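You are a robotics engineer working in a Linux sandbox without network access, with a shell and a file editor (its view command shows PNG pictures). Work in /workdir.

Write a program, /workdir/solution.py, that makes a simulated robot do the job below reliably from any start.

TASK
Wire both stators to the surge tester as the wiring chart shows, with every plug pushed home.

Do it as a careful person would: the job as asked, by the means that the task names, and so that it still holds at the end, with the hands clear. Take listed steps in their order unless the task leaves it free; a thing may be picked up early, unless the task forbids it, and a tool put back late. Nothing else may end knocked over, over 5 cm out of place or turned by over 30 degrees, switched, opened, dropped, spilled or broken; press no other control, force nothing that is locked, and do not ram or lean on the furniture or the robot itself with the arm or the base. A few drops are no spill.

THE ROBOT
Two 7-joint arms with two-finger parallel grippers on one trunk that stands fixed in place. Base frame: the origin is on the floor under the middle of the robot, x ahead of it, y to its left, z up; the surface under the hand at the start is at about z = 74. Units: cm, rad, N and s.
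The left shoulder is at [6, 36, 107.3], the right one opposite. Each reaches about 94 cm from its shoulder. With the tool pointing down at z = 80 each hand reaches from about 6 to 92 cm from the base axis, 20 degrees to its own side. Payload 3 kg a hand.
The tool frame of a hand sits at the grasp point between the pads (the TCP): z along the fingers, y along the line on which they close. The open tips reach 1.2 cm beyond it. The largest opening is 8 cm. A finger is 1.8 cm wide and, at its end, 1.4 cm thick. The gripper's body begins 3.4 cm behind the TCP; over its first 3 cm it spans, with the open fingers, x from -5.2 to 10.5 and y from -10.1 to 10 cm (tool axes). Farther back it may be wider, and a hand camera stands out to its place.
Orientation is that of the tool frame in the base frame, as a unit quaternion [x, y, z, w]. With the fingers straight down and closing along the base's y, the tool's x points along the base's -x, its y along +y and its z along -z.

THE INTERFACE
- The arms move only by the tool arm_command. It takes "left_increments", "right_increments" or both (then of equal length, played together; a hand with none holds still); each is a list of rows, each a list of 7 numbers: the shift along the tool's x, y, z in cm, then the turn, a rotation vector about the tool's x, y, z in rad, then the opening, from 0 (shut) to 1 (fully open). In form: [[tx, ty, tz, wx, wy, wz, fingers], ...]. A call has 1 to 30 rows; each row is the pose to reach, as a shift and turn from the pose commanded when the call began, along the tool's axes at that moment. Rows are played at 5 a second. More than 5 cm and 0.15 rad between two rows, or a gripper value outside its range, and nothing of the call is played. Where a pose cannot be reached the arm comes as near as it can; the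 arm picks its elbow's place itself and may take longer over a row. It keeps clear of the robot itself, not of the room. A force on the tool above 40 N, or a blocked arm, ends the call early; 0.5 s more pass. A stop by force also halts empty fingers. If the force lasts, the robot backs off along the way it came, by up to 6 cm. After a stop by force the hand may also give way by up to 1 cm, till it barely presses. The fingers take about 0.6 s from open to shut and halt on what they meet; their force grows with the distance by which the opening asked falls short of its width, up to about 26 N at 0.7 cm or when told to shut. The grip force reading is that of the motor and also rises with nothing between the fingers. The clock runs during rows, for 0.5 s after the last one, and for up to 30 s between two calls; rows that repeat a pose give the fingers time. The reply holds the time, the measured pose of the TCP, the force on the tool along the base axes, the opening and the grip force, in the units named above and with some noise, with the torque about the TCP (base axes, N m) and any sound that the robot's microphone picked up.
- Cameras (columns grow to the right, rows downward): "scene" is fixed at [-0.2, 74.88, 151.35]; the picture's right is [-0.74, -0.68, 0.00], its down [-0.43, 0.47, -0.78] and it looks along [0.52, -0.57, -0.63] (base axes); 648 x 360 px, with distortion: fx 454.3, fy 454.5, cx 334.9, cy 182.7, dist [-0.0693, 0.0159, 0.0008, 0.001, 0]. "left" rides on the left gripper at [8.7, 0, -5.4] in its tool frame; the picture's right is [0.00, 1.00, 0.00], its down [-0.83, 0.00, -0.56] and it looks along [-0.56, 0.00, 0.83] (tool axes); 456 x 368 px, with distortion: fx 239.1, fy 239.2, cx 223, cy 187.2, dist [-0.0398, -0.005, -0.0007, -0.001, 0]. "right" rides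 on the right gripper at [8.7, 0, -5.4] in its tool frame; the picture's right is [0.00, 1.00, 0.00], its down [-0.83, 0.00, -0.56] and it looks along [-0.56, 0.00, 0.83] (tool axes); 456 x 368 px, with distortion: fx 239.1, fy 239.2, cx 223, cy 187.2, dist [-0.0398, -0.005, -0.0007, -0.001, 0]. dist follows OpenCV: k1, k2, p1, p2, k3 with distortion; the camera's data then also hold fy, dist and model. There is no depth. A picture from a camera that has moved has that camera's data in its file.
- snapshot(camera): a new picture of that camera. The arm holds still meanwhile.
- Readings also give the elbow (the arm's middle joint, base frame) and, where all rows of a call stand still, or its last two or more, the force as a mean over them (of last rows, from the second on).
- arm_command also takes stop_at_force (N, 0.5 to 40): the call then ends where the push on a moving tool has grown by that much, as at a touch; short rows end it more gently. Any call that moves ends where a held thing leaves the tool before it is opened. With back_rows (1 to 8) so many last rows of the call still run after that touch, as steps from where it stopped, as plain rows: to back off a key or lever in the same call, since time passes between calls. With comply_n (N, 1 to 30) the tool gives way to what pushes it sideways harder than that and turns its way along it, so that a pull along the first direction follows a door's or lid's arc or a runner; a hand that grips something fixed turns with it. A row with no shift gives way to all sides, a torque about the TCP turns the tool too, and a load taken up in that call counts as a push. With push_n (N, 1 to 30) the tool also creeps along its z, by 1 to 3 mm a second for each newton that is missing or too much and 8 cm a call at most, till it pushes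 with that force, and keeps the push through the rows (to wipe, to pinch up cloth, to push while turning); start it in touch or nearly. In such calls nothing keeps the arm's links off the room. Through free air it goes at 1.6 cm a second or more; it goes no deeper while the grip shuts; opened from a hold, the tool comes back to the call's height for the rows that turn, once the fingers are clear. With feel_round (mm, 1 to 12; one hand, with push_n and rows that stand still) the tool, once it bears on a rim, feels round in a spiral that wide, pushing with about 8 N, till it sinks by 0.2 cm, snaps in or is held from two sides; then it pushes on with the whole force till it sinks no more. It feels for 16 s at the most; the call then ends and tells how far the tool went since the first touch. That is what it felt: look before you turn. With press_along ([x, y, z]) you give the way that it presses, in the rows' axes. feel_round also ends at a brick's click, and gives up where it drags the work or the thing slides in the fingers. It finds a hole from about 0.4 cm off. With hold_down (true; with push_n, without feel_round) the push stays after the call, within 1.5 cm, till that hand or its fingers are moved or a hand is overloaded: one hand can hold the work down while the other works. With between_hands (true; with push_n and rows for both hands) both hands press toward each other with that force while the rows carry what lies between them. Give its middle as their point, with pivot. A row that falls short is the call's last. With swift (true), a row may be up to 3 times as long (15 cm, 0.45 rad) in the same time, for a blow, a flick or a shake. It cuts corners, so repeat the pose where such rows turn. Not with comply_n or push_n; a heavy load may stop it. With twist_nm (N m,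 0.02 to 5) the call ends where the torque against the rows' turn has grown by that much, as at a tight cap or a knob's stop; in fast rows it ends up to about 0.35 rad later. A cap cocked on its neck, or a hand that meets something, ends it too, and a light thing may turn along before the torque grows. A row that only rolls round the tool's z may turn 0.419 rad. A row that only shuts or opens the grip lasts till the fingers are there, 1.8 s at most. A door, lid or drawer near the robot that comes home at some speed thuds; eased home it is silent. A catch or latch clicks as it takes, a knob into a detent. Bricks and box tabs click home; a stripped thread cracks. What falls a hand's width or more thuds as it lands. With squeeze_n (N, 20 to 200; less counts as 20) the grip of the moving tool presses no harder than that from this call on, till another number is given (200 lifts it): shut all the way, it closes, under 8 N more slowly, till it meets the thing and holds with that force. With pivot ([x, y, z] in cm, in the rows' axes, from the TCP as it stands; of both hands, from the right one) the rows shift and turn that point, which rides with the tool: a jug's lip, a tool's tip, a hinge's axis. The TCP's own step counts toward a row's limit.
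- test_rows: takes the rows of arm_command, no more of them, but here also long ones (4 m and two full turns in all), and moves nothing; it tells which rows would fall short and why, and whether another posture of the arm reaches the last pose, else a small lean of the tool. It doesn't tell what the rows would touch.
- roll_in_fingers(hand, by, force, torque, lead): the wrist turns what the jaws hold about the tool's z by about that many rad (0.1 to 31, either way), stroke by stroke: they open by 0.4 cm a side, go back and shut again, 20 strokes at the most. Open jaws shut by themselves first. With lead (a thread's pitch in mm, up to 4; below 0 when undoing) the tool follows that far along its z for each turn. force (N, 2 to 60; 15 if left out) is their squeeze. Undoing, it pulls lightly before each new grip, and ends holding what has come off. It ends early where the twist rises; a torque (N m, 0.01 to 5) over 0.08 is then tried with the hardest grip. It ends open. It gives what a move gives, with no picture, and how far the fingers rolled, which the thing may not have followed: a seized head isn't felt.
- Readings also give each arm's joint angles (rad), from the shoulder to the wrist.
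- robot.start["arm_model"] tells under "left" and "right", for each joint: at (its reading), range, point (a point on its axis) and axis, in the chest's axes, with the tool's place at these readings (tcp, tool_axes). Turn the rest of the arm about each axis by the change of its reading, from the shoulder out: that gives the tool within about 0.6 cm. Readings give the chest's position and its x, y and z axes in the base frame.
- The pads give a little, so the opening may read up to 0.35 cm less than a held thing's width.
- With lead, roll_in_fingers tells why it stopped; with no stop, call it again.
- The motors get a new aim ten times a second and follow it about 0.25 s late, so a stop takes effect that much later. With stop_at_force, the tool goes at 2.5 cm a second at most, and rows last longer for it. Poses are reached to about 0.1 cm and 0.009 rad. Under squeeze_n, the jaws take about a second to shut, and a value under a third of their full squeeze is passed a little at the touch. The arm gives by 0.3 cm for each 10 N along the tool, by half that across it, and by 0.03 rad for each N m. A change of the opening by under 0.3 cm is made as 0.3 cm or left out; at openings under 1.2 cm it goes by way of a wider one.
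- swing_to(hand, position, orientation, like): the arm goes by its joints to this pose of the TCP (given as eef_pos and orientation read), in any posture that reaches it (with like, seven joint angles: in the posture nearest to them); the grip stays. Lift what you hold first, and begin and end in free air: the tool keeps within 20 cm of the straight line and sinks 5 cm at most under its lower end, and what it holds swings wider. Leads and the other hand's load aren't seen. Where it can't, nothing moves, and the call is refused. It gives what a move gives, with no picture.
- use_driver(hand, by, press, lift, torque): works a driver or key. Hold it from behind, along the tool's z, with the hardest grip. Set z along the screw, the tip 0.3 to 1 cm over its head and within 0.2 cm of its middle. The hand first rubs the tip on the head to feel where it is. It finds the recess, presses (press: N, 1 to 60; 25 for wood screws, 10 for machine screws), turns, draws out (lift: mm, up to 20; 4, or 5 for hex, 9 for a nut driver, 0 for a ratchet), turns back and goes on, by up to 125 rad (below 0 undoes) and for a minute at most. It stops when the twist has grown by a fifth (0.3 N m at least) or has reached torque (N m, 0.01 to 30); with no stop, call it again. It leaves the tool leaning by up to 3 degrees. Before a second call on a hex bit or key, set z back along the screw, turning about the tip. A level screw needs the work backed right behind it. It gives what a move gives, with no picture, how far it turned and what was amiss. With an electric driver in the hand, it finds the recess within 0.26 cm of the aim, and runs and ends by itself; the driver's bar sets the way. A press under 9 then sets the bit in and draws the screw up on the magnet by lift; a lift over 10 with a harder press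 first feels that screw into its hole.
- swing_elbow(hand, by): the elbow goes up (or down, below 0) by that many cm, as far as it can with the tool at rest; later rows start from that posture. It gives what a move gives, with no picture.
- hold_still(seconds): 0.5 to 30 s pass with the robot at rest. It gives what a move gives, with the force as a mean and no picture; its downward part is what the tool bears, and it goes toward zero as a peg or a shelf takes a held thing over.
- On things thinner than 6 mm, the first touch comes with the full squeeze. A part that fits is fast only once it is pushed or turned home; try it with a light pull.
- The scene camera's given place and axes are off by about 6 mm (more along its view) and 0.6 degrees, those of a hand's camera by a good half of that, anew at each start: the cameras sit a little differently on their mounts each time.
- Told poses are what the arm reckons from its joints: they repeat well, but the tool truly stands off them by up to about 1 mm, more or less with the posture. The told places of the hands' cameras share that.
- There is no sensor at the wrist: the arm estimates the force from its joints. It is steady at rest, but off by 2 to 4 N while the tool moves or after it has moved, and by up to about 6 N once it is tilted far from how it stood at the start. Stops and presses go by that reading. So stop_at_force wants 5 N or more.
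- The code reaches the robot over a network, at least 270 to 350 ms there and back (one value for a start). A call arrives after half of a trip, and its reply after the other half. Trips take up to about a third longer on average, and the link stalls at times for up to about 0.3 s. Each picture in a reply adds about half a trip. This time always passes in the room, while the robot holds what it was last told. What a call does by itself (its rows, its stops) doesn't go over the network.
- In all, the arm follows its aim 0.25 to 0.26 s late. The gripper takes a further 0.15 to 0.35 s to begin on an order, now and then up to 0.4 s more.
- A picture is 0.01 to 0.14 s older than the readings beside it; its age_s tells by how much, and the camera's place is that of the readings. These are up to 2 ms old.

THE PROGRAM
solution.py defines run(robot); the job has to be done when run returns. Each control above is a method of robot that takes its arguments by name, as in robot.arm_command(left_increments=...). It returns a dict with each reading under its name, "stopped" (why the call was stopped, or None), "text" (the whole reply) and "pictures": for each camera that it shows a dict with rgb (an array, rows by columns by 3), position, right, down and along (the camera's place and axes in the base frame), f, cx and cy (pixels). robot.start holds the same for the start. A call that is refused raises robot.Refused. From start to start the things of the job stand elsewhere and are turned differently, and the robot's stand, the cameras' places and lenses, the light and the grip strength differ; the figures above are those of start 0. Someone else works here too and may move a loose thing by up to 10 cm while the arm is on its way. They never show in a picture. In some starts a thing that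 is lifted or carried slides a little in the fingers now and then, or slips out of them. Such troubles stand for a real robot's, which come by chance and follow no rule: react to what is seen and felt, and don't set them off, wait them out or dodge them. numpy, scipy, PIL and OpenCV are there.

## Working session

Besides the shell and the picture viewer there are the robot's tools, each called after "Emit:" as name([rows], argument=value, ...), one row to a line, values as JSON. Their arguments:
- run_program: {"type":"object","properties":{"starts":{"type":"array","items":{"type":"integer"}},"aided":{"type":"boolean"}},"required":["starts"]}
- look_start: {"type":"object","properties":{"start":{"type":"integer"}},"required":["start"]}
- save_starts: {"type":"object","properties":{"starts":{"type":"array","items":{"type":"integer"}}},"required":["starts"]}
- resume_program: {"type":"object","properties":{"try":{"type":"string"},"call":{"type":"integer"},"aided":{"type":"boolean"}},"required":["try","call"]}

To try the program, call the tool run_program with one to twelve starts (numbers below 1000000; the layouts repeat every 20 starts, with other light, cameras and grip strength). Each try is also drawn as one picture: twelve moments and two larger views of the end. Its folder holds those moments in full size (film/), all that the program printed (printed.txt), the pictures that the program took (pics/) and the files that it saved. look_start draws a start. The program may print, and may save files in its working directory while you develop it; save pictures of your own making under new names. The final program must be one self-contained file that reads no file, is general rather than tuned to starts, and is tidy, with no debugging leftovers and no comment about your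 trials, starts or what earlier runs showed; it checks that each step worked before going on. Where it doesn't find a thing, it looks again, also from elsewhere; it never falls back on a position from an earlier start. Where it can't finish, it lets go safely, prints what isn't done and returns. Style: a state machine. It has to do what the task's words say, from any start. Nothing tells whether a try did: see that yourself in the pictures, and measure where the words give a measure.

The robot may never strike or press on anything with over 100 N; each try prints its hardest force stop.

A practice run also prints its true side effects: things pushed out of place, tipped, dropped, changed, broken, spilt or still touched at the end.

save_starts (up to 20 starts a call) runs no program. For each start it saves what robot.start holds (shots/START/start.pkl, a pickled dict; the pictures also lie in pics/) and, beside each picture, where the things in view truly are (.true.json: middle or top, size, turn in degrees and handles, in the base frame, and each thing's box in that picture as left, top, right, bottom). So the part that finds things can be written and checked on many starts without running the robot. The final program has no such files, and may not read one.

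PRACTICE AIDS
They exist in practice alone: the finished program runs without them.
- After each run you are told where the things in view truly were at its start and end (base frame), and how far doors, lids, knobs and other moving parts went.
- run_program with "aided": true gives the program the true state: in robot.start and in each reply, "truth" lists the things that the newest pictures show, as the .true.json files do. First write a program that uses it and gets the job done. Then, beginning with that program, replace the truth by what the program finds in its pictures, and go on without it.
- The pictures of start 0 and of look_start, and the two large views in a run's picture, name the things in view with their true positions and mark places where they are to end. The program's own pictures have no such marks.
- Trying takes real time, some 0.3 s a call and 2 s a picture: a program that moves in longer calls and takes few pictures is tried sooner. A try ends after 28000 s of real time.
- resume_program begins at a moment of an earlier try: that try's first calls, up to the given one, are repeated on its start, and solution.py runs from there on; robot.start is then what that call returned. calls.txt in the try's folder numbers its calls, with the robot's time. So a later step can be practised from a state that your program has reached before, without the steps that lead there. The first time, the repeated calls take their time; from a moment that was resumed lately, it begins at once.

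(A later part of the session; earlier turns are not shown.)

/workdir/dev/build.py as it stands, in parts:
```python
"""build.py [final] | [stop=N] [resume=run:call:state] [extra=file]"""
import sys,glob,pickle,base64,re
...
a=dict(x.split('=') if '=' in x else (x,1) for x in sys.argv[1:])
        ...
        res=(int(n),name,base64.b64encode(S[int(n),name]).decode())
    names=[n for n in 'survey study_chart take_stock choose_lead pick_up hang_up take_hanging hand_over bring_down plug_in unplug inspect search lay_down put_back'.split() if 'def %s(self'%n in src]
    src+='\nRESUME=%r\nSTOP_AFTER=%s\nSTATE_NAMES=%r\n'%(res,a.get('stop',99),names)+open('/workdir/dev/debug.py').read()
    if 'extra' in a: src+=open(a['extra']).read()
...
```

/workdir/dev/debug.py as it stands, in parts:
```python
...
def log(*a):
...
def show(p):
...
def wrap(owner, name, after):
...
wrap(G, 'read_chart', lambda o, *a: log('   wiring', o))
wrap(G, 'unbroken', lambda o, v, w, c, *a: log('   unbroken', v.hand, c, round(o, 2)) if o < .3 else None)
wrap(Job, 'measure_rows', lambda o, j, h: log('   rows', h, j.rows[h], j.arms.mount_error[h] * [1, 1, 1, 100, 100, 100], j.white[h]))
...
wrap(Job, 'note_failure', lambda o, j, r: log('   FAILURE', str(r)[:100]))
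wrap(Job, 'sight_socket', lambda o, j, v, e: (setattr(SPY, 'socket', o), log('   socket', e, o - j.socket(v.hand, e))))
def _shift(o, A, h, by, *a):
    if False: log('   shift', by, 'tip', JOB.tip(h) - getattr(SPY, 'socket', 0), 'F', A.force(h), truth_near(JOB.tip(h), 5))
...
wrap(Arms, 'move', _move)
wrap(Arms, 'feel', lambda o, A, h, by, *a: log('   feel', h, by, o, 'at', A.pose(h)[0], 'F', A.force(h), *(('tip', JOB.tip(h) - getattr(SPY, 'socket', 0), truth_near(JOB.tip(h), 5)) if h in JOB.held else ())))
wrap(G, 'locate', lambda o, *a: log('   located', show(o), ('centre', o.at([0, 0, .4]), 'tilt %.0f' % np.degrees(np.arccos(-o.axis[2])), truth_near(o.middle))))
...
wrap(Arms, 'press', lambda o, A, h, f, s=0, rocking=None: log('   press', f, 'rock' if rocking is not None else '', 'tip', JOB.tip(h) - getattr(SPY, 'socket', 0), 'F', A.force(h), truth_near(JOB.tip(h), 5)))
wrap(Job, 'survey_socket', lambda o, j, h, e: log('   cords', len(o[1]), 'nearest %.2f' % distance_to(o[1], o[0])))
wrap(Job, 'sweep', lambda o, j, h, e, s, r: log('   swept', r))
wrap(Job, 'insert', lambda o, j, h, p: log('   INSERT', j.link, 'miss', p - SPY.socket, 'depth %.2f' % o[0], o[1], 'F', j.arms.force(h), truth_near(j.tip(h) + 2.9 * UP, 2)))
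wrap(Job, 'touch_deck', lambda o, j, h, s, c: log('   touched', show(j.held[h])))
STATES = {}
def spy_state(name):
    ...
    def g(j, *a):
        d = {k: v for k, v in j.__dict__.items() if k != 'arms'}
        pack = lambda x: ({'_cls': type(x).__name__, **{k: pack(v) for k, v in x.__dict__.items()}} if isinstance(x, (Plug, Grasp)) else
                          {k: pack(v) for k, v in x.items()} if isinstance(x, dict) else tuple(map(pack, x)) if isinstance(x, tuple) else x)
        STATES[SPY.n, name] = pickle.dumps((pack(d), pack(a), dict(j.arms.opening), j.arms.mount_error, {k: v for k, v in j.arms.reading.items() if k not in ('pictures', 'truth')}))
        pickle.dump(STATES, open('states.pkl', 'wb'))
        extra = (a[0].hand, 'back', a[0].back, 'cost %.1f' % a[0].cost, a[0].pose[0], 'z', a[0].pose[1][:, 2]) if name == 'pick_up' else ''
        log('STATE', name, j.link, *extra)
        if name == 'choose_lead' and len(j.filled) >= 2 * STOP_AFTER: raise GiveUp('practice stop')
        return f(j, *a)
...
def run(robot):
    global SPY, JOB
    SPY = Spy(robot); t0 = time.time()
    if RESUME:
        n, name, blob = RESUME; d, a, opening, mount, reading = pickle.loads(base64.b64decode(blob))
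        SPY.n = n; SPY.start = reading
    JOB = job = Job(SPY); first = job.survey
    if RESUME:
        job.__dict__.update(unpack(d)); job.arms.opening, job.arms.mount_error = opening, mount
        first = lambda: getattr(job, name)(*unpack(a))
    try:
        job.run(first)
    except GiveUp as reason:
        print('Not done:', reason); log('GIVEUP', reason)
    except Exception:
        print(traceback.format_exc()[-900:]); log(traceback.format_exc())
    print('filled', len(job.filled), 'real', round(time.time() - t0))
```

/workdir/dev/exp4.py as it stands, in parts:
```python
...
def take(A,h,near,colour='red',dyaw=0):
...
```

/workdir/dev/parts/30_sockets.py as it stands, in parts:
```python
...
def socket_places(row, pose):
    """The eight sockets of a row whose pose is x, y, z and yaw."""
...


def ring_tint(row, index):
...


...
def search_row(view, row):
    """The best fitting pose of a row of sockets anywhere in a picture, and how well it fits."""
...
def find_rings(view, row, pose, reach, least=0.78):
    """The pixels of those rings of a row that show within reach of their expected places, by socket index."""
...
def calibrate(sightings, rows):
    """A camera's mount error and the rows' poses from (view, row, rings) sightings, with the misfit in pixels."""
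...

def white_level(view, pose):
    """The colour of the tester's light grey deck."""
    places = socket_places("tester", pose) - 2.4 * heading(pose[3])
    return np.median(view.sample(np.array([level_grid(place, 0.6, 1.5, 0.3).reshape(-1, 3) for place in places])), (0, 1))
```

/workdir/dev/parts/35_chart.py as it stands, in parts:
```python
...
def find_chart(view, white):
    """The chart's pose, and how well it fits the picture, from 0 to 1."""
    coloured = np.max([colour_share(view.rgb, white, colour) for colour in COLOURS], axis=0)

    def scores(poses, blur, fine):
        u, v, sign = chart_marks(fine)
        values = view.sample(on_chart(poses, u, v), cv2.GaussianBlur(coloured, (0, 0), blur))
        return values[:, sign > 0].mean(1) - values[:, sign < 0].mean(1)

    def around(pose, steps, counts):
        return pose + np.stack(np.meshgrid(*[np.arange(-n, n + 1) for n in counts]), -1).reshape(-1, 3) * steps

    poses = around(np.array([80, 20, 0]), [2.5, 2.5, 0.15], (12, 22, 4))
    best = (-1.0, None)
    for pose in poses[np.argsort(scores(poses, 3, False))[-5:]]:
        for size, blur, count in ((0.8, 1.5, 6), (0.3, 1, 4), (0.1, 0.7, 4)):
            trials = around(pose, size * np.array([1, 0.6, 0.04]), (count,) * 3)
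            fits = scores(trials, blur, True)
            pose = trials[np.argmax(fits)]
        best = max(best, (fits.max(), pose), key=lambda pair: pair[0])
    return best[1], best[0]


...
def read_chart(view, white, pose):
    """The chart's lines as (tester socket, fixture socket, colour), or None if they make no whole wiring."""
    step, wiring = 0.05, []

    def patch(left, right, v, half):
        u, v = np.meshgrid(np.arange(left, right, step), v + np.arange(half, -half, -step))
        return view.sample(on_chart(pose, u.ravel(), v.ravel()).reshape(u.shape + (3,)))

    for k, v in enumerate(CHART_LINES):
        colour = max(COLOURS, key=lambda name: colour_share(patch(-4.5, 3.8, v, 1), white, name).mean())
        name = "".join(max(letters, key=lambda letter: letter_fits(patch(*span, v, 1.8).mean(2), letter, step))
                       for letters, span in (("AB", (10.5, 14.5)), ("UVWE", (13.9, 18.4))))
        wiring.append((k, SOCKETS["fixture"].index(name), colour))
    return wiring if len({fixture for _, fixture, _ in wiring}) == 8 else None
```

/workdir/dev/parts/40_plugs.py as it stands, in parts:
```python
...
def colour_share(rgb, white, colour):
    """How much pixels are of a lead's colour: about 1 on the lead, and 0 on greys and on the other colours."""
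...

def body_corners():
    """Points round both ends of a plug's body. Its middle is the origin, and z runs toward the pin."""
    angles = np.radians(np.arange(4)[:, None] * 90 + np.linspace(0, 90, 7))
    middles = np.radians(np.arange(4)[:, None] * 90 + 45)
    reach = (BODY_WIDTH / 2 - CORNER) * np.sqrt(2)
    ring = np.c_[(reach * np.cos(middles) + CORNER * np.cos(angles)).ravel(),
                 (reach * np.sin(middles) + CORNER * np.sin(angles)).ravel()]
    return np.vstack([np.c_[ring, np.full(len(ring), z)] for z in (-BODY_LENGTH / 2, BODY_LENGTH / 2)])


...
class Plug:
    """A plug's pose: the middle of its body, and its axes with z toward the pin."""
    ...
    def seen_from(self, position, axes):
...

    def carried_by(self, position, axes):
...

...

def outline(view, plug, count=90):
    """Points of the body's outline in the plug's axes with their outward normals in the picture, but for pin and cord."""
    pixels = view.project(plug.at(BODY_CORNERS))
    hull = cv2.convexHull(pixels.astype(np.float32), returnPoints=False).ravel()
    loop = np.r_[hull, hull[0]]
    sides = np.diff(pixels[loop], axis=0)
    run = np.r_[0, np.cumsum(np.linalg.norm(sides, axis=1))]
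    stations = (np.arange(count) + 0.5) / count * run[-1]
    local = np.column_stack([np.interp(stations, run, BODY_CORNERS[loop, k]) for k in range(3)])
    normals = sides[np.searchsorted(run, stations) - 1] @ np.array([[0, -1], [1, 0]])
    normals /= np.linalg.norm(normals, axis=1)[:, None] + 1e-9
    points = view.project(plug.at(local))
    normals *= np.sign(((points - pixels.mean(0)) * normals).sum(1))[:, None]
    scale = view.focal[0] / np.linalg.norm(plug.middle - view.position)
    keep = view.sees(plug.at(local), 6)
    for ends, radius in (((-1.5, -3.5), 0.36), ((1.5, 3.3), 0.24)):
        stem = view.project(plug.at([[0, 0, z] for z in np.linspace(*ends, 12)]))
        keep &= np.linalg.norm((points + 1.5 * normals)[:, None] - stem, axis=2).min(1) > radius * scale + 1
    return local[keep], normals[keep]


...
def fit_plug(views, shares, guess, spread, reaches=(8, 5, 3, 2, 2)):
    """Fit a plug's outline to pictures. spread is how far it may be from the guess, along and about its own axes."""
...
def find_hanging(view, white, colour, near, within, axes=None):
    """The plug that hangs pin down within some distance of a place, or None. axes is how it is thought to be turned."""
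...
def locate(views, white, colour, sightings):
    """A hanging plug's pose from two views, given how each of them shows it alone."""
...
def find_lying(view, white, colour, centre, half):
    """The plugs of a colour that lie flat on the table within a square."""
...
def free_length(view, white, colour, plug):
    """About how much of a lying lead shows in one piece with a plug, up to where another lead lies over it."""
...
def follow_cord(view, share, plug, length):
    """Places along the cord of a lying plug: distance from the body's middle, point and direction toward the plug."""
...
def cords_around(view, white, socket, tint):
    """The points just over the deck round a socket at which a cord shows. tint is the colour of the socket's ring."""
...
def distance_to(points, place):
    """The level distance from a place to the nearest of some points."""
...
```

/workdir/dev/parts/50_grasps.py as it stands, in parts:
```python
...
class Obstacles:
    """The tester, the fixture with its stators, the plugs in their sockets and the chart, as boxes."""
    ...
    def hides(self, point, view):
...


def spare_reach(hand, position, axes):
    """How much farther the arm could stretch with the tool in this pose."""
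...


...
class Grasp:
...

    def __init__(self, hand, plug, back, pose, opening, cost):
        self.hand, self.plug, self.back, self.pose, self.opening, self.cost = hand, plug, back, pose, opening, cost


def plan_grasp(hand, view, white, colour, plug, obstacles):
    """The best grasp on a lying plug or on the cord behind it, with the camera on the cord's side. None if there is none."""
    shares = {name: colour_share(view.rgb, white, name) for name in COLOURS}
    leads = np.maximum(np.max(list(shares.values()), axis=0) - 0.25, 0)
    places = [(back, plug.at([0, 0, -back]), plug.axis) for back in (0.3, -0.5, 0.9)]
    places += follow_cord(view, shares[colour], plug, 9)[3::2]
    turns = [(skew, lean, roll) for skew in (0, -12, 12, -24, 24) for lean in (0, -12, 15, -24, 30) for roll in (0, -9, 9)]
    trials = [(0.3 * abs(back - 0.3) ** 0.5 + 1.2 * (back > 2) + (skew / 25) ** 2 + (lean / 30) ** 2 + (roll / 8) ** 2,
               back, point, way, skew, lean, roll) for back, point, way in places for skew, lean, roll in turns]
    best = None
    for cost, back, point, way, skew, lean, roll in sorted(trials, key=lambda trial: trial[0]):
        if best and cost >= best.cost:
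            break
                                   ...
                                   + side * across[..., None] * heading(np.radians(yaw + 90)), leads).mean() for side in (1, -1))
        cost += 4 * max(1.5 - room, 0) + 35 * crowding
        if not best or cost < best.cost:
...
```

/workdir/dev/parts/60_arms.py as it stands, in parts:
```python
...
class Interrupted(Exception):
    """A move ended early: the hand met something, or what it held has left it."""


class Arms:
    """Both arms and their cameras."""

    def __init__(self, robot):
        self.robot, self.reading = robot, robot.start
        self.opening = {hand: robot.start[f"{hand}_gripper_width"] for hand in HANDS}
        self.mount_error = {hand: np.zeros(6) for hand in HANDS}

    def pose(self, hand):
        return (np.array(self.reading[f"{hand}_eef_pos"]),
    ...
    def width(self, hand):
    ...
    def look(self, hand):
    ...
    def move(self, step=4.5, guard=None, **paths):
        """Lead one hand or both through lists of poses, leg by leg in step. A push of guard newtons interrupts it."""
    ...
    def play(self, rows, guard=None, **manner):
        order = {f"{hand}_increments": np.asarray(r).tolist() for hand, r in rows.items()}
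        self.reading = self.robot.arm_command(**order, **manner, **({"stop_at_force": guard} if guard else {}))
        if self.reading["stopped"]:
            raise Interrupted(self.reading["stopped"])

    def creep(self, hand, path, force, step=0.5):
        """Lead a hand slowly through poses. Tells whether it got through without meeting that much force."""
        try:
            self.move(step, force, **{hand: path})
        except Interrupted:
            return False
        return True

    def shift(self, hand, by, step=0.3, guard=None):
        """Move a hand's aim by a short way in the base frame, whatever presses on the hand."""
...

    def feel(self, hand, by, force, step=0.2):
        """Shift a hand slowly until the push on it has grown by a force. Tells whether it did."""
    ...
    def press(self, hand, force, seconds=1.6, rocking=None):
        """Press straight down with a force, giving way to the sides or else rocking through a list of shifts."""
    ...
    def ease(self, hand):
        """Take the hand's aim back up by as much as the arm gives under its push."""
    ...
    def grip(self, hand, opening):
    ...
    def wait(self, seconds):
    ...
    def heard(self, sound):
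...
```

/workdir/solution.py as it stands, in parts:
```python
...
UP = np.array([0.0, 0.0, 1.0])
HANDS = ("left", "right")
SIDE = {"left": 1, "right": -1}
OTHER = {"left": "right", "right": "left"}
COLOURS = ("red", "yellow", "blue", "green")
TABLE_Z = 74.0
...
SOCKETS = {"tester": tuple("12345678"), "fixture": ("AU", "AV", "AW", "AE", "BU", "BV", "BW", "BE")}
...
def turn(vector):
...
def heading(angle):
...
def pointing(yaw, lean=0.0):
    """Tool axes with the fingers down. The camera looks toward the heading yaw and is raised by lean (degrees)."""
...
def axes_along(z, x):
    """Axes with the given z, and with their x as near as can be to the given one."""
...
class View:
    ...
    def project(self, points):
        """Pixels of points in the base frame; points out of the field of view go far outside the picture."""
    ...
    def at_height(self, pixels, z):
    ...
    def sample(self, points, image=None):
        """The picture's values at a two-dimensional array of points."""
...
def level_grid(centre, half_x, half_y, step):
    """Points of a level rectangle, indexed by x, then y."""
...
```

```bash
cd /workdir/dev; cp -r parts parts_016; python3 - <<'E'
s=open('parts/60_arms.py').read()
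s=s.replace('''    """A move ended early: the hand met something, or what it held has left it."""

''','''    """A move ended early: the hand met something, or what it held has left it."""


class Touched(Interrupted):
    """A move ended at the light touch that it was feeling for."""

''')
s=s.replace('''        self.mount_error = {hand: np.zeros(6) for hand in HANDS}
''','''        self.mount_error = {hand: np.zeros(6) for hand in HANDS}
        self.pop_heard = False
''')
s=s.replace('''        self.reading = self.robot.arm_command(**order, **manner, **({"stop_at_force": guard} if guard else {}))
        if self.reading["stopped"]:
            raise Interrupted(self.reading["stopped"])
''','''        try:
            self.reading = self.robot.arm_command(**order, **manner, **({"stop_at_force": guard} if guard else {}))
        except self.robot.Refused as refusal:
            raise Interrupted(refusal) from refusal
        self.pop_heard |= self.heard("pop")
        reason = self.reading["stopped"]
        if reason:
            raise Touched(reason) if "as much as was asked" in reason else Interrupted(reason)
''')
s=s.replace("        except Interrupted:\n","        except Touched:\n")
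s=s.replace('''    def shift(self''','''    def rise(self, height, hands=HANDS):
        """Raise those of the hands that are under a height straight up to it."""
        poses = {hand: self.pose(hand) for hand in hands}
        paths = {hand: [(np.r_[position[:2], height], axes)] for hand, (position, axes) in poses.items() if position[2] < height - 1}
        if paths:
            self.move(step=3, **paths)

    def shift(self''')
open('parts/60_arms.py','w').write(s)
E
cat > parts/70_job.py <<'E'


# ---------------------------------------------------------------- the job

LEAN = 26
UPRIGHT = pointing(180, LEAN)
# Where a hand holds a plug for plugging in, in the tool's axes.
HELD = Plug([-0.1, 0, 1.0], UPRIGHT.T @ axes_along(-UP, heading(0)))
HAND_OVER = np.array([58.0, 0.0, 100.3])
LEAD_DROP = 39.0
HOVER = np.array([-0.8, 0.0, 2.2])
HOME_DEPTH = 1.8
ROCKING = np.outer(np.interp(np.arange(1, 19), (0, 5, 14, 18), (0, -0.3, 0.24, 0)), heading(0))
# Places to look for leads from, counted from the middle of the tester's row with y toward the hand's own side.
LOOKOUTS = ((-6, 24, 100), (-16, 24, 91), (0, 25, 91), (-8, 38, 94), (-20, 12, 100), (6, 26, 102))
# Spots round a socket that lie on its deck, with x toward the deck's wider side.
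DECK_SPOTS = ((1.35, 0), (1.1, 0.8), (1.1, -0.8), (0.5, 1.1), (0.5, -1.1), (-0.9, 0.8), (-0.9, -0.8), (-1.15, 0))
MOST_FAILURES = 20


class GiveUp(Exception):
    """The job can't go on."""


def plugging_pose(held, tip):
    """The tool's pose that stands a held plug upright with its tip at a place."""
    axes = turn(np.cross(UPRIGHT @ held.axis, -UP)) @ UPRIGHT
    return tip - axes @ held.tip, axes


def sits_near(held, shift, degrees):
    """Whether a plug sits in the fingers about where it is wanted."""
    return np.abs(held.middle - HELD.middle).max() < shift and held.axis @ HELD.axis > np.cos(np.radians(degrees))


def ends_of(link):
    return [("tester", link[0]), ("fixture", link[1])]


class Job:
    """The state machine: each state is a method that returns the next one.

    A link is a line of the chart: tester socket, fixture socket and colour. grasp is a hand's hold on a lead as it
    lay; held tells for each hand that holds a plug upright how it sits there, or None if it must be taken anew."""

    def __init__(self, robot):
        self.arms = Arms(robot)
        self.rows, self.white, self.overview = {}, {}, {}
        self.chart, self.wiring = None, []
        self.filled = {}
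        self.link, self.grasp, self.held = None, None, {}
        self.failures, self.missed = 0, []

    def run(self, state):
        while state:
            try:
                state = state()
            except Interrupted as reason:
                self.note_failure(reason)
                state = self.take_stock if self.wiring else self.survey

    def note_failure(self, reason):
        self.failures += 1
        if self.failures > MOST_FAILURES:
            raise GiveUp(str(reason))

    # ------------------------------------------------------------ what is known

    @property
    def to_do(self):
        return [link for link in self.wiring if not all(end in self.filled for end in ends_of(link))]

    @property
    def colour(self):
        return self.link[2]

    @property
    def holder(self):
        return self.grasp.hand if self.grasp else next(iter(self.held))

    def socket(self, hand, end):
        return socket_places(end[0], self.rows[hand][end[0]])[end[1]]

    def beside(self, hand, offset):
        """A place counted from the middle of the tester's row, with y toward the hand's own side."""
        return np.r_[self.rows[hand]["tester"][:2], 0] + np.multiply(offset, (1, SIDE[hand], 1))

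    def over_leads(self, hand, lookout=LOOKOUTS[0]):
        return self.beside(hand, lookout), pointing(-90 * SIDE[hand], 28)

    def obstacles(self, hand):
        return Obstacles(self.rows[hand], self.chart, self.filled)

    def holds(self, hand):
        return self.arms.opening[hand] == 0 and self.arms.width(hand) > 0.15

    def take_stock(self):
        """Choose the next step by what the hands still hold."""
        self.arms.wait(0.5)
        self.held = {hand: plug for hand, plug in self.held.items() if self.holds(hand)}
        if self.grasp and not self.holds(self.grasp.hand):
            self.grasp = None
        holders = [*self.held, *([self.grasp.hand] if self.grasp else [])]
        for hand in HANDS:
            if self.holds(hand) and hand not in holders:
                self.arms.grip(hand, 2.4)
        if self.link and any(end in self.filled for end in ends_of(self.link)):
            return self.plug_in if any(self.held.values()) else self.unplug
        if len(holders) == 2:
            return self.hand_over if self.grasp else self.bring_down
        return self.hang_up if holders else self.choose_lead

    # ------------------------------------------------------------ getting to know the bench

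    def survey(self):
        for hand in HANDS:
            self.arms.opening[hand] = 8
            self.arms.move(**{OTHER[hand]: [(np.array([46, -42 * SIDE[hand], 112]), pointing(90 * SIDE[hand], 28))]})
            self.measure_rows(hand)
        return self.study_chart

    def measure_rows(self, hand):
        """Find both rows of sockets with a hand's camera, and from several sides learn how the camera sits."""
        side = SIDE[hand]
        for place in ((52, -3, 104), (60, -10, 104), (46, 8, 106), (64, 10, 108), (46, -16, 106)):
            self.arms.move(**{hand: [(np.array(place, float), pointing(-170 * side, 30))]})
            view = self.arms.look(hand)
            found = {row: search_row(view, row) for row in SOCKETS}
            if min(fit for _, fit in found.values()) > 0.74:
                break
        else:
            raise Interrupted("the sockets were not found")
        rows = {row: pose for row, (pose, _) in found.items()}
        middle, sightings = (rows["tester"][:3] + rows["fixture"][:3]) / 2 * (1, 1, 0), []
        stations = [None, ((-5, 7, 89), 180, 30), ((-5, -7, 89), 180, 30), ((-3, 0, 95), 135, 52), ((0, 3, 94), 80, 10),
                    ((0, 0, 93), 25, 10)]
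        for station in stations:
            if station:
                offset, yaw, lean = station
                self.arms.move(**{hand: [(middle + np.multiply(offset, (1, side, 1)), pointing(-yaw * side, lean))]})
                view = self.arms.look(hand)
            sightings += [(view, row, find_rings(view, row, rows[row], 1.1)) for row in SOCKETS]
            self.arms.mount_error[hand], rows, misfit = calibrate(sightings, rows)
        self.arms.move(**{hand: [(middle + (0, 8 * side, 104), pointing(-60 * side, 20))]})
        if misfit > 0.6 or sum(len(rings) for _, _, rings in sightings) < 30:
            raise Interrupted("the sockets could not be measured")
        self.rows[hand], self.white[hand] = rows, white_level(sightings[0][0], rows["tester"])

    def study_chart(self):
        for offset, lean in (((-2, 33, 106), 68), ((0, 27, 104), 76), ((-6, 38, 112), 60), ((0, 12, 112), 60)):
            self.arms.move(left=[(self.beside("left", offset), pointing(180, lean))], right=[self.over_leads("right")])
            view = self.arms.look("left")
            self.chart, fit = find_chart(view, self.white["left"])
            self.wiring = read_chart(view, self.white["left"], self.chart) if fit > 0.45 else []
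            if self.wiring:
                return self.choose_lead
        raise Interrupted("the chart could not be read")

    # ------------------------------------------------------------ taking a lead from the table

    def lying_plugs(self, view, colour, centre, half):
        obstacles = self.obstacles(view.hand)
        return [plug for plug in find_lying(view, self.white[view.hand], colour, centre, half)
                if not obstacles.hides(plug.middle, view)]

    def plan_grasp(self, view, colour, plug):
        return plan_grasp(view, self.white[view.hand], colour, plug, self.obstacles(view.hand), self.missed)

    def options(self, view):
        """The ways to take one of the wanted leads in a picture: cost, link and grasp. Leads that lie on top cost least."""
        for colour in {link[2] for link in self.to_do}:
            rank, link = next((k, link) for k, link in enumerate(self.to_do) if link[2] == colour)
            for plug in self.lying_plugs(view, colour, view.at_height(view.centre, TABLE_Z), 32):
                grasp = self.plan_grasp(view, colour, plug)
                if grasp:
                    covered = max(42 - free_length(view, self.white[view.hand], colour, plug), 0)
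                    yield 0.5 * rank + 0.3 * grasp.cost + 0.5 * covered + 60 * max(0.7 - plug.support, 0), link, grasp

    def choose_lead(self):
        self.arms.rise(94)
        if self.arms.pop_heard or not self.to_do:
            return self.inspect
        self.link = next((link for link in self.to_do if any(end in self.filled for end in ends_of(link))), None)
        if self.link:
            return self.unplug
        self.arms.opening = {hand: 0.5 for hand in HANDS}
        for lookout in LOOKOUTS:
            self.arms.move(**{hand: [self.over_leads(hand, lookout)] for hand in HANDS})
            views = {hand: self.arms.look(hand) for hand in HANDS}
            self.overview = views if lookout is LOOKOUTS[0] else self.overview
            options = [option for view in views.values() for option in self.options(view)]
            if options:
                _, self.link, grasp = min(options, key=lambda option: option[0])
                return lambda: self.pick_up(grasp)
        raise GiveUp("no lead was found")

    def pick_up(self, planned):
        hand, (position, axes) = planned.hand, planned.pose
        self.arms.opening[hand] = planned.opening
        self.arms.move(**{hand: [(np.r_[position[:2], 94], axes), (position + 6 * UP, axes)]})
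        view = self.arms.look(hand)
        plugs = self.lying_plugs(view, self.colour, planned.plug.middle, 4)
        plug = min(plugs, key=lambda plug: np.linalg.norm(plug.middle - planned.plug.middle), default=None)
        grasp = plug and np.linalg.norm(plug.middle - planned.plug.middle) < 1.8 and self.plan_grasp(view, self.colour, plug)
        if grasp:
            position, axes = grasp.pose
            self.arms.opening[hand] = grasp.opening
            self.arms.move(step=2, **{hand: [(position + 5 * UP, axes), (position + 1.8 * UP, axes)]})
            self.arms.creep(hand, [grasp.pose], 10, 0.3)
            self.arms.grip(hand, 0)
            if self.holds(hand) and grasp.fits(self.arms.width(hand)):
                self.grasp = grasp
                return self.hang_up
            self.arms.grip(hand, grasp.opening)
        self.missed.append(position)
        self.note_failure("a lead could not be picked up")
        return self.choose_lead

    def lay_down(self):
        """Lay the held lead out along the emptiest strip of the table on its hand's side."""
        hand = self.holder
        view, yaw = self.overview[hand], -90 * SIDE[hand]
        leads = any_lead(view.rgb, self.white[hand])
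        x = min(range(-18, 1, 3), key=lambda x: view.sample(level_grid(self.beside(hand, (x, 32, TABLE_Z)), 4, 12, 0.2), leads).sum())
        path = [(self.beside(hand, (x, y, z)), pointing(yaw, lean)) for y, z, lean in ((20, 125, -40), (44, 118, -20), (37, 97, 0), (26, 81, 0))]
        self.arms.move(step=3, **{hand: path, OTHER[hand]: [self.over_leads(OTHER[hand])]})
        self.arms.feel(hand, -5 * UP, 6, 0.25)
        self.arms.grip(hand, 4)
        self.grasp, self.held = None, {}
        return self.choose_lead

    # ------------------------------------------------------------ getting both plugs upright into the hands

    def hang_up(self):
        """Raise the held end of the lead until the other plug hangs free in front of the other hand."""
        holder = self.holder
        taker, side = OTHER[holder], SIDE[holder]
        position, axes = self.arms.pose(holder)
        self.arms.opening[taker] = 7
        self.arms.rise(94, [taker])
        if self.grasp:
            top = HAND_OVER + (0, 2 * side, LEAD_DROP - self.grasp.back)
            outward = np.r_[min(position[0], 70), position[1], 0] + 4 * axes[:, 0] * (1, 1, 0)
            path = [(top, pointing(-90 * side, -80))]
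            if position[2] < 110:
                path[:0] = [(position + 8 * UP, axes), (outward + 102 * UP, axes), (outward + 122 * UP, pointing(-90 * side, -40))]
            near = HAND_OVER + (0, side, 0)
        else:
            path = [(np.r_[position[:2], max(position[2], 118)], axes), (HAND_OVER + (0, 2 * side, 31), UPRIGHT)]
            near = HAND_OVER + UP
        waiting = HAND_OVER + (-15, -22 * side, 9), pointing(160 * side, 45)
        self.arms.move(step=3.2, **{holder: path, taker: [waiting]})
        return lambda: self.take_hanging(taker, near)

    def watch(self, hand, near):
        """The hanging plug, seen from two sides once it has stopped swinging. None if it doesn't show."""
        white, side = self.white[hand], SIDE[hand]
        for place in (near, near + (-4, 0, 8), near + (4, -8 * side, 0), near + (-4, 8 * side, -3)):
            watching = place + (-13, 3 * side, 3), pointing(180, 60)
            self.arms.move(**{hand: [watching]})
            last, missed = None, 0
            while missed < 8 and self.holds(OTHER[hand]):
                view = self.arms.look(hand)
                plug = find_hanging(view, white, self.colour, place, 12)
                if plug and last and np.linalg.norm(view.project(plug.middle) - view.project(last.middle)) < 2.5:
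                    self.arms.move(step=3, **{hand: [(plug.middle + (-8, 7 * side, -1), pointing(180 - 25 * side, 50))]})
                    closer = self.arms.look(hand)
                    second = find_hanging(closer, white, self.colour, plug.middle, 5)
                    located = second and locate([view, closer], white, self.colour, [plug, second])
                    if located and located.support > 0.8 - 0.05 * missed:
                        return located
                    watching = plug.middle + (-13, 3 * side, 3), pointing(180, 60)
                    self.arms.move(**{hand: [watching]})
                    plug, missed = None, missed + 1
                missed += 1 if plug or last else 4
                self.arms.wait(0.5 + 0.3 * missed)
                last = plug
        return None

    def take_hanging(self, hand, near, tries=0, turns=0):
        """Take the hanging plug upright. One whose cord is bent toward the hand's camera is first turned round."""
        holder = OTHER[hand]
        plug = self.watch(hand, near)
        if plug is None or tries > 5:
            self.note_failure("the hanging plug could not be taken")
            return self.lay_down if self.holds(holder) else self.take_stock
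        level = turn(np.cross(plug.axis, -UP)) @ plug.axes
        facing = turn(((np.arctan2(level[1, 0], level[0, 0]) + np.pi / 4) % (np.pi / 2) - np.pi / 4) * UP)
        if turns < 2 and (pitch_of(plug, facing) < -6 or tries > 2 + 2 * turns):
            position, axes = self.arms.pose(holder)
            self.arms.move(**{holder: [(position, turn(np.radians(60) * SIDE[holder] * UP) @ axes)]})
            return lambda: self.take_hanging(hand, plug.middle, tries, turns + 1)
        if self.grip_hanging(hand, plug, facing):
            return self.take_stock
        self.note_failure("the hanging plug could not be gripped")
        return lambda: self.take_hanging(hand, plug.middle, tries + 1, turns)

    def grip_hanging(self, hand, plug, facing):
        """Grip a hanging plug, coming from the hand's own side so that the cord passes inside its camera.

        Tells whether it sits well; if not, the hand lets go and draws back."""
        pitch = max(pitch_of(plug, facing), -2)
        aside = np.clip(1.2 - 4 * SIDE[hand] * plug.axis @ facing[:, 1], 0.5, 2)
        sag = min(2 * (plug.axis @ facing[:, 1]) ** 2, 0.5)

        def at(x, y, z=0):
            axes = facing @ pointing(180, LEAN + pitch)
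            return plug.middle - axes @ HELD.middle + facing @ (x, y * SIDE[hand], z - sag), axes

        self.arms.move(step=3, **{hand: [at(-3.7, 7), at(-3, aside + 0.3), at(0, aside)]})
        for _ in range(3):
            seen = find_hanging(self.arms.look(hand), self.white[hand], self.colour, plug.middle, 5, plug.axes)
            error = (seen.middle - plug.middle) @ facing * (1, 1, 0) if seen else np.zeros(3)
            plug = Plug(plug.middle + facing @ error, plug.axes)
            if abs(error[0]) > 0.25 or abs(error[1]) > 1.5:
                self.arms.move(step=1, **{hand: [at(0, aside)]})
            self.arms.grip(hand, 0)
            flat = 1.02 < self.arms.width(hand) <= 1.21
            held = self.holds(hand) and self.measure_held(self.arms.look(hand), HELD)
            if flat and held and sits_near(held, 0.45, 7):
                self.held[hand] = held
                return True
            self.arms.grip(hand, 7)
            if not (flat and held):
                break
            gripped = held.carried_by(*self.arms.pose(hand))
            plug.middle = gripped.middle - aside * SIDE[hand] * facing[:, 1] + sag * UP
            pitch = max(pitch_of(gripped, facing), -2)
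            self.arms.move(step=1, **{hand: [at(0, aside)]})
        self.arms.move(step=3, **{hand: [at(-3, aside), at(-4, 5), at(-11, 5, 1)]})
        return False

    def measure_held(self, view, guess, tip_height=None):
        """The plug between a hand's fingers, in the tool's axes. None if it doesn't show.

        tip_height is where the pin's tip is known to be, from a touch."""
        pose, share = self.arms.pose(view.hand), colour_share(view.rgb, self.white[view.hand], self.colour)

        def fit(start):
            if tip_height is not None:
                start = Plug(start.middle + (tip_height - start.tip[2]) * UP, start.axes)
            return fit_plug([view], [share], start, [0.6, 0.06, 0.6 if tip_height is None else 0.002, 0.015, 0.15, 0.15])

        fits = []
        for slide, pivot in ((0, 0), (-0.6, 0), (0.6, 0), (0, -0.15), (0, 0.15), (0, -0.3), (0, 0.3)):
            axis = turn([0, pivot, 0]) @ (guess.axis * (1, 0, 1))
            fits.append(fit(Plug(guess.middle * (1, 0, 1) + slide * axis, axes_along(axis, (1, 0, 0))).carried_by(*pose)))
        plug = max(fits, key=lambda plug: plug.support)
        if tip_height is not None:
            plug = fit(plug)
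        return plug.seen_from(*pose) if plug.support > 0.45 else None

    def hand_over(self):
        """The hand that picked the lead up brings its end beneath the other hand and lets it hang."""
        giver, holder = self.grasp.hand, OTHER[self.grasp.hand]
        side, back = SIDE[giver], self.grasp.back

        def at(x, y, z):
            return HAND_OVER + (x, y * side, z)

        raised, lowered = pointing(-90 * side, -80), pointing(180, 72)
        rolling = axes_along([0.45, -0.5 * side, -0.74], [1, side, 0])
        self.arms.move(step=3, **{
            holder: [(place, UPRIGHT) for place in (at(-4, -5, 10), at(-5, -6, 17), at(-3, -7, 20), at(0, -7, 22), at(0, -5, 25), at(0, -2, 31))],
            giver: [(at(0, 9, 33 - back), raised), (at(0, 13, 20), raised), (at(-2, 13, 14), raised),
                    (at(-6, 10, 11 + back / 2), rolling), (at(-7, 6, 8 + back), lowered), (at(-5, 4, 4 + back), lowered)]})
        self.arms.grip(giver, 7)
        self.grasp = None
        return lambda: self.take_hanging(giver, at(0, 1, 1))

    def bring_down(self):
        """Bring the two hands, each with its plug, side by side, feeling whether the cord has caught on one of them."""
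        def at(y, **heights):
            return {hand: [(HAND_OVER + (0, y * SIDE[hand], z), UPRIGHT)] for hand, z in heights.items()}

        lower, upper = sorted(HANDS, key=lambda hand: self.arms.pose(hand)[0][2])
        if self.arms.pose(upper)[0][2] > 115:
            self.arms.move(step=3, **at(8.5, **{lower: 2, upper: 18}))
            try:
                self.arms.move(step=0.5, guard=8, **at(12.5, **{lower: 6, upper: 8}))
            except Touched:
                self.note_failure("the cord caught on a hand")
                self.held = {hand: None for hand in HANDS}
        return self.plug_in if all(self.held.values()) else self.let_hang

    def let_hang(self):
        """A hand whose plug sits badly goes beneath the other one and lets the plug hang, to take it anew."""
        hand = next(hand for hand in HANDS if self.held[hand] is None)
        holder, side = OTHER[hand], SIDE[hand]

        def at(x, y, z):
            return HAND_OVER + (x, y * side, z), UPRIGHT

        self.arms.rise(94)
        self.arms.move(step=3, **{hand: [at(0, 11.5, 7), at(0, 8.5, 2), at(0, 2, 3)], holder: [at(0, -11.5, 7), at(0, -8.5, 18), at(0, -2, 31)]})
        self.arms.grip(hand, 7)
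        del self.held[hand]
        self.arms.move(step=3, **{hand: [at(-3, 2, 3), at(-4, 6, 3), at(-11, 6, 4)]})
        return lambda: self.take_hanging(hand, HAND_OVER + UP)

    # ------------------------------------------------------------ plugging in

    def hand_for(self, end):
        """The hand that serves an end of the lead, so that the hands needn't cross and the slack falls outward."""
        tester, fixture = (self.socket("left", end) for end in ends_of(self.link))
        leftward = tester[1] - fixture[1]
        if abs(leftward) < 3:
            leftward = self.rows["left"]["tester"][1] - tester[1]
        hand = "left" if leftward > 0 else "right"
        reaches = min(spare_reach(hand, *plugging_pose(HELD, tester + rise * UP)) for rise in (-HOME_DEPTH, 12)) > 2
        return hand if reaches == (end[0] == "tester") else OTHER[hand]

    def approach(self, hand, end, height, step):
        """Bring a hand's plug over a socket. The other hand, if it holds the lead too, keeps to its own side."""
        socket = self.socket(hand, end)
        places = {hand: socket + HOVER * (1, 1, 0) + height * UP, OTHER[hand]: socket + (-2, -23 * SIDE[hand], 11)}
        self.arms.move(step=step, **{hand: [plugging_pose(plug, places[hand])] for hand, plug in self.held.items()})

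    def plug_in(self):
        end = next(end for end in ends_of(self.link) if end not in self.filled)
        hand = self.hand_for(end) if len(self.held) == 2 else self.holder
        self.approach(hand, end, 12, 3.5)
        self.follow_row(self.arms.look(hand), end[0], anywhere=True)
        self.approach(hand, end, HOVER[2], 3)
        if not self.push_home(hand, end):
            self.note_failure("a plug would not go in")
            self.held[hand] = None
            return self.take_stock
        self.filled[end] = self.colour
        self.arms.grip(hand, 2.4)
        del self.held[hand]
        if self.link not in self.to_do:
            self.link, self.failures = None, 0
        position, axes = self.arms.pose(hand)
        self.arms.move(step=3, **{hand: [(position - 4 * axes[:, 2], axes), (position + (-8, 3 * SIDE[hand], 16), axes),
                                         (position + (-10, 24 * SIDE[hand], 24), axes)]})
        return self.take_stock

    def follow_row(self, view, row, anywhere=False):
        """Put a row's pose right by its empty rings in a picture. With anywhere, also if it has been moved far."""
        def sighted(pose):
            rings = find_rings(view, row, pose, 1.0, 0.85)
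            return pose, {k: view.at_height(pixel, pose[2]) for k, pixel in rings.items() if (row, k) not in self.filled}

        known = self.rows[view.hand][row].copy()
        pose, rings = sighted(known)
        if anywhere and len(rings) < sum((row, k) not in self.filled for k in range(8)):
            elsewhere, others = sighted(search_row(view, row)[0] * (1, 1, 0, 1) + known * (0, 0, 1, 0))
            if len(others) > max(len(rings), 3) and np.linalg.norm(elsewhere - known) > 1:
                pose, rings = elsewhere, others
        if rings:
            change = fit_row(row, pose, rings) - known
            for hand in HANDS if np.linalg.norm(change) > 0.25 else [view.hand]:
                self.rows[hand][row] = self.rows[hand][row] + change

    def tip(self, hand):
        return self.held[hand].carried_by(*self.arms.pose(hand)).tip

    def aim(self, hand, place):
        """Stand the held plug upright with its tip over a place, as nearly as the arm can."""
        for _ in range(3):
            self.arms.move(step=1, **{hand: [plugging_pose(self.held[hand], place)]})
            if np.linalg.norm((self.tip(hand) - place)[:2]) < 0.06:
                break

    def survey_socket(self, hand, end):
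        """From just over a socket: its place, and the points round it at which cords show."""
        view = self.arms.look(hand)
        self.follow_row(view, end[0])
        socket = self.socket(hand, end)
        return socket, cords_around(view, self.white[hand], socket, ring_tint(*end))

    def touch_deck(self, hand, end, cords):
        """Learn how the plug sits in the fingers by touching the deck with its pin, at a free spot by the socket."""
        socket = self.socket(hand, end)
        facing = turn((self.rows[hand][end[0]][3] + (0 if end[0] == "tester" else np.pi)) * UP)
        spots = sorted((socket + facing @ (*spot, 0) for spot in DECK_SPOTS), key=lambda spot: -min(distance_to(cords, spot), 0.7))
        rises = []
        for spot in (spots[0], next(spot for spot in spots if np.linalg.norm(spot - spots[0]) > 1.3)):
            if rises:
                self.arms.shift(hand, UP, 0.5)
            self.arms.move(step=1, **{hand: [plugging_pose(self.held[hand], spot + max(1.0, self.tip(hand)[2] - spot[2] - 1) * UP)]})
            if not self.arms.feel(hand, -2.4 * UP, 6, 0.14):
                return False
            rises.append(self.tip(hand)[2] - socket[2])
            if rises[-1] < 0.22:
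                break
        held = self.held[hand]
        slid = Plug(held.middle + min(rises) * held.axis, held.axes)
        seen = self.measure_held(self.arms.look(hand), slid, socket[2] + rises[-1] - min(rises))
        likely = seen and np.linalg.norm(seen.tip - slid.tip) < 0.35
        self.held[hand] = seen if seen and seen.support > (0.55 if likely else 0.72) else slid
        self.arms.shift(hand, 0.9 * UP, 0.5)
        return sits_near(self.held[hand], 0.95, 12)

    def sweep(self, hand, end, reach):
        """Push the cords off a socket by leading the pin round it, just over the deck."""
        (row, index), socket = end, self.socket(hand, end)
        facing = turn(self.rows[hand][row][3] * UP)
        left, right = (1.15 if (row, index + step) in self.filled else min(reach, 2.2) for step in (-1, 1))
        angles = np.radians(np.arange(0, 451, 30))
        ring = np.c_[np.cos(angles) * np.where(np.cos(angles) > 0, reach, 1.9),
                     np.sin(angles) * np.where(np.sin(angles) > 0, left, right), 0 * angles] @ facing.T
        self.aim(hand, socket + 0.7 * UP)
        self.aim(hand, socket + 0.14 * UP)
        self.arms.creep(hand, [plugging_pose(self.held[hand], socket + way + 0.14 * UP) for way in (*ring, ring[-1] / 3)], 7, 0.55)
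        self.arms.shift(hand, 0.6 * UP, 0.5)

    def insert(self, hand, place):
        """Lower the pin at a place and push. Tells how deep it went and whether it snapped in."""
        self.aim(hand, place + 0.6 * UP)
        self.arms.feel(hand, -1.9 * UP, 7, 0.14)
        self.arms.press(hand, 12, 1.2)
        snapped, depth = self.arms.heard("snap"), place[2] - self.tip(hand)[2]
        for stroke in range(4 if depth > 0.5 else 0):
            self.arms.press(hand, 23, rocking=ROCKING if stroke in (1, 2) and not snapped else None)
            last, depth = depth, place[2] - self.tip(hand)[2]
            snapped |= self.arms.heard("snap")
            if depth - last < 0.05 and (snapped or stroke):
                break
        self.arms.ease(hand)
        return depth, snapped

    def push_home(self, hand, end):
        """Put the held plug into the socket beneath it and push it home. Tells whether that worked."""
        offsets = ((0, 0), (0, 0), (-0.22, 0), (0.22, 0), (0, 0.2), (0, -0.2), (-0.42, 0), (0.42, 0))
        misses, reach = 0, 0
        for _ in offsets:
            socket, cords = self.survey_socket(hand, end)
            if not self.touch_deck(hand, end, cords):
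                return False
            if reach or distance_to(cords, socket) < 1.25:
                self.sweep(hand, end, max(reach, 2))
            depth, snapped = self.insert(hand, socket + (*offsets[misses], 0))
            if snapped and depth > HOME_DEPTH - 0.12:
                return True
            self.pull_out(hand, depth + 1.6)
            self.arms.move(step=1, **{hand: [plugging_pose(self.held[hand], socket + HOVER)]})
            if depth > 0.5:
                reach = min(max(reach + 1, 2.5), 4.5)
            else:
                misses += 1
        return False

    def pull_out(self, hand, by):
        heard_before = self.arms.pop_heard
        self.arms.shift(hand, by * UP, 0.5)
        self.arms.pop_heard = heard_before

    def unplug(self):
        """Pull the lead's one plugged end out again, to take its other end anew."""
        end = next(end for end in ends_of(self.link) if end in self.filled)
        hand = OTHER[self.holder] if self.held else self.hand_for(end)
        side, socket = SIDE[hand], self.socket(hand, end)
        position, axes = plugging_pose(HELD, socket - HOME_DEPTH * UP)
        self.arms.opening[hand] = 2.4
        self.arms.rise(94)
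        self.arms.move(step=3, **{OTHER[hand]: [plugging_pose(HELD, socket + (-2, -23 * side, 11))]})
        self.arms.move(step=3, **{hand: [(position + (-8, 3 * side, 16), axes), (position - 6 * axes[:, 2], axes)]})
        self.arms.creep(hand, [(position, axes)], 8)
        self.arms.grip(hand, 0)
        if not 1.02 < self.arms.width(hand) < 1.7:
            self.arms.grip(hand, 2.4)
            self.arms.shift(hand, -6 * axes[:, 2], 2)
            raise Interrupted("a plug could not be pulled out")
        self.pull_out(hand, 4)
        del self.filled[end]
        held = self.arms.width(hand) <= 1.21 and self.measure_held(self.arms.look(hand), HELD)
        self.held[hand] = held if held and sits_near(held, 0.45, 7) else None
        self.arms.rise(94)
        return self.take_stock

    # ------------------------------------------------------------ checking

    def inspect(self):
        """Look the plugs over from four sides, and count those that aren't in their sockets as still to do."""
        views = []
        for hand in HANDS:
            self.arms.opening[hand] = 7
            self.arms.move(**{OTHER[hand]: [self.over_leads(OTHER[hand], (-12, 32, 108))]})
            for offset, yaw in (((-2, 7, 96), -180), ((-9, 7, 96), 0)):
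                self.arms.move(**{hand: [(self.beside(hand, offset), pointing(yaw * SIDE[hand], 0))]})
                views.append(self.arms.look(hand))
        self.arms.move(**{hand: [self.over_leads(hand, (-12, 32, 108))] for hand in HANDS})
        self.arms.pop_heard = False
        return self.choose_lead if self.to_do else None


def run(robot):
    job = Job(robot)
    try:
        job.run(job.survey)
    except GiveUp as reason:
        print("Not done:", reason)
E
python3 - <<'E'
s=open('parts/30_sockets.py').read()
s=s.replace('''def white_level(''','''def fit_row(row, pose, rings):
    """A row's pose, shifted and slightly turned so that its sockets come to where they were seen (by index)."""
    def misfit(change):
        places = socket_places(row, pose + np.insert(change, 2, 0))
        return np.r_[np.ravel([(places[k] - seen)[:2] for k, seen in rings.items()]), 4 * change[2]]

    return pose + np.insert(least_squares(misfit, np.zeros(3), loss="soft_l1", f_scale=0.05).x, 2, 0)


def white_level(''')
open('parts/30_sockets.py','w').write(s)
s=open('parts/35_chart.py').read()
s=s.replace('''    coloured = np.max([colour_share(view.rgb, white, colour) for colour in COLOURS], axis=0)
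''','''    coloured = any_lead(view.rgb, white)
''').replace("or None if they make no whole wiring","or none if they make no whole wiring").replace("== 8 else None","== 8 else []")
open('parts/35_chart.py','w').write(s)
s=open('parts/40_plugs.py').read()
s=s.replace('''def body_corners(''','''def any_lead(rgb, white):
    return np.max([colour_share(rgb, white, colour) for colour in COLOURS], axis=0)


def body_corners(''')
s=s.replace('''def outline(''','''def pitch_of(plug, facing):
    """How far a hanging plug's pin points forward, in degrees."""
    return np.degrees(np.arctan2(plug.axis @ facing[:, 0], -plug.axis[2]))


def outline(''')
open('parts/40_plugs.py','w').write(s)
s=open('parts/50_grasps.py').read()
s=s.replace('''hand, plug, back, pose, opening, cost


def plan_grasp(hand, view, white, colour, plug, obstacles):
    """The best grasp on a lying plug or on the cord behind it, with the camera on the cord's side. None if there is none."""
    shares = {name: colour_share(view.rgb, white, name) for name in COLOURS}
    leads = np.maximum(np.max(list(shares.values()), axis=0) - 0.25, 0)
''','''hand, plug, back, pose, opening, cost

    def fits(self, width):
        """Whether the shut fingers stand as wide as what they were to take."""
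        return 0.15 < width < 0.55 if self.back > 2 else 0.9 < width < 1.7


def plan_grasp(view, white, colour, plug, obstacles, missed):
    """The best grasp on a lying plug or on the cord behind it, with the camera on the cord's side. None if there is none.

    missed holds the places at which grasps have failed."""
    hand, leads = view.hand, np.maximum(any_lead(view.rgb, white) - 0.25, 0)
''')
s=s.replace("follow_cord(view, shares[colour], plug, 9)","follow_cord(view, colour_share(view.rgb, white, colour), plug, 9)")
s=s.replace("cost += 4 * max(1.5 - room, 0) + 35 * crowding","cost += 4 * max(1.5 - room, 0) + 35 * crowding + 3 * sum(np.linalg.norm(position - place) < 1.5 for place in missed)")
open('parts/50_grasps.py','w').write(s)
s=open('debug.py').read()
s=s.replace("wrap(G, 'unbroken', lambda o, v, w, c, *a: log('   unbroken', v.hand, c, round(o, 2)) if o < .3 else None)","wrap(G, 'free_length', lambda o, v, w, c, p: log('   free', v.hand, c, round(o), p.middle, '%.2f' % p.support) if o < 42 else None)\nwrap(G, 'fit_row', lambda o, r, p, rings: log('   row', r, sorted(rings), (o - p) * [1, 1, 1, 57]))")
s=s.replace("wrap(Job, 'sight_socket', lambda o, j, v, e: (setattr(SPY, 'socket', o), log('   socket', e, o - j.socket(v.hand, e))))\n","")
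s=s.replace("lambda o, j, h, e: log('   cords', len(o[1]), 'nearest %.2f' % distance_to(o[1], o[0])))","lambda o, j, h, e: (setattr(SPY, 'socket', o[0]), log('   cords', h, e, o[0], len(o[1]), 'nearest %.2f' % distance_to(o[1], o[0]))))")
s=s.replace("lambda o, j, h, e, s, r: log('   swept', r)","lambda o, j, h, e, r: log('   swept', r)")
s=s.replace("log('   touched', show(j.held[h]))","log('   touched', o, show(j.held[h]))")
s=s.replace("if h in JOB.held else","if JOB.held.get(h) else")
s=s.replace("if k != 'arms'}","if k not in ('arms', 'overview')}")
s=s.replace("if name == 'pick_up' else ''","if name == 'pick_up' else a[2:] if name == 'take_hanging' else ''")
s=s.replace("len(j.filled) >= 2 * STOP_AFTER","len(j.filled) >= 2 * STOP_AFTER and j.to_do")
s=s.replace("    except GiveUp as reason:","    except GiveUp as reason:")
open('debug.py','w').write(s)
s=open('build.py').read()
s=s.replace("search lay_down put_back","fetch lay_down let_hang let_go")
open('build.py','w').write(s)
E
python3 build.py; python3 -m pyflakes ../solution.py 2>&1 | head; grep -n "sits_well\|self.ends\|self.share\|unbroken" parts/*.py
```

```text
python3.13: No module named pyflakes
```

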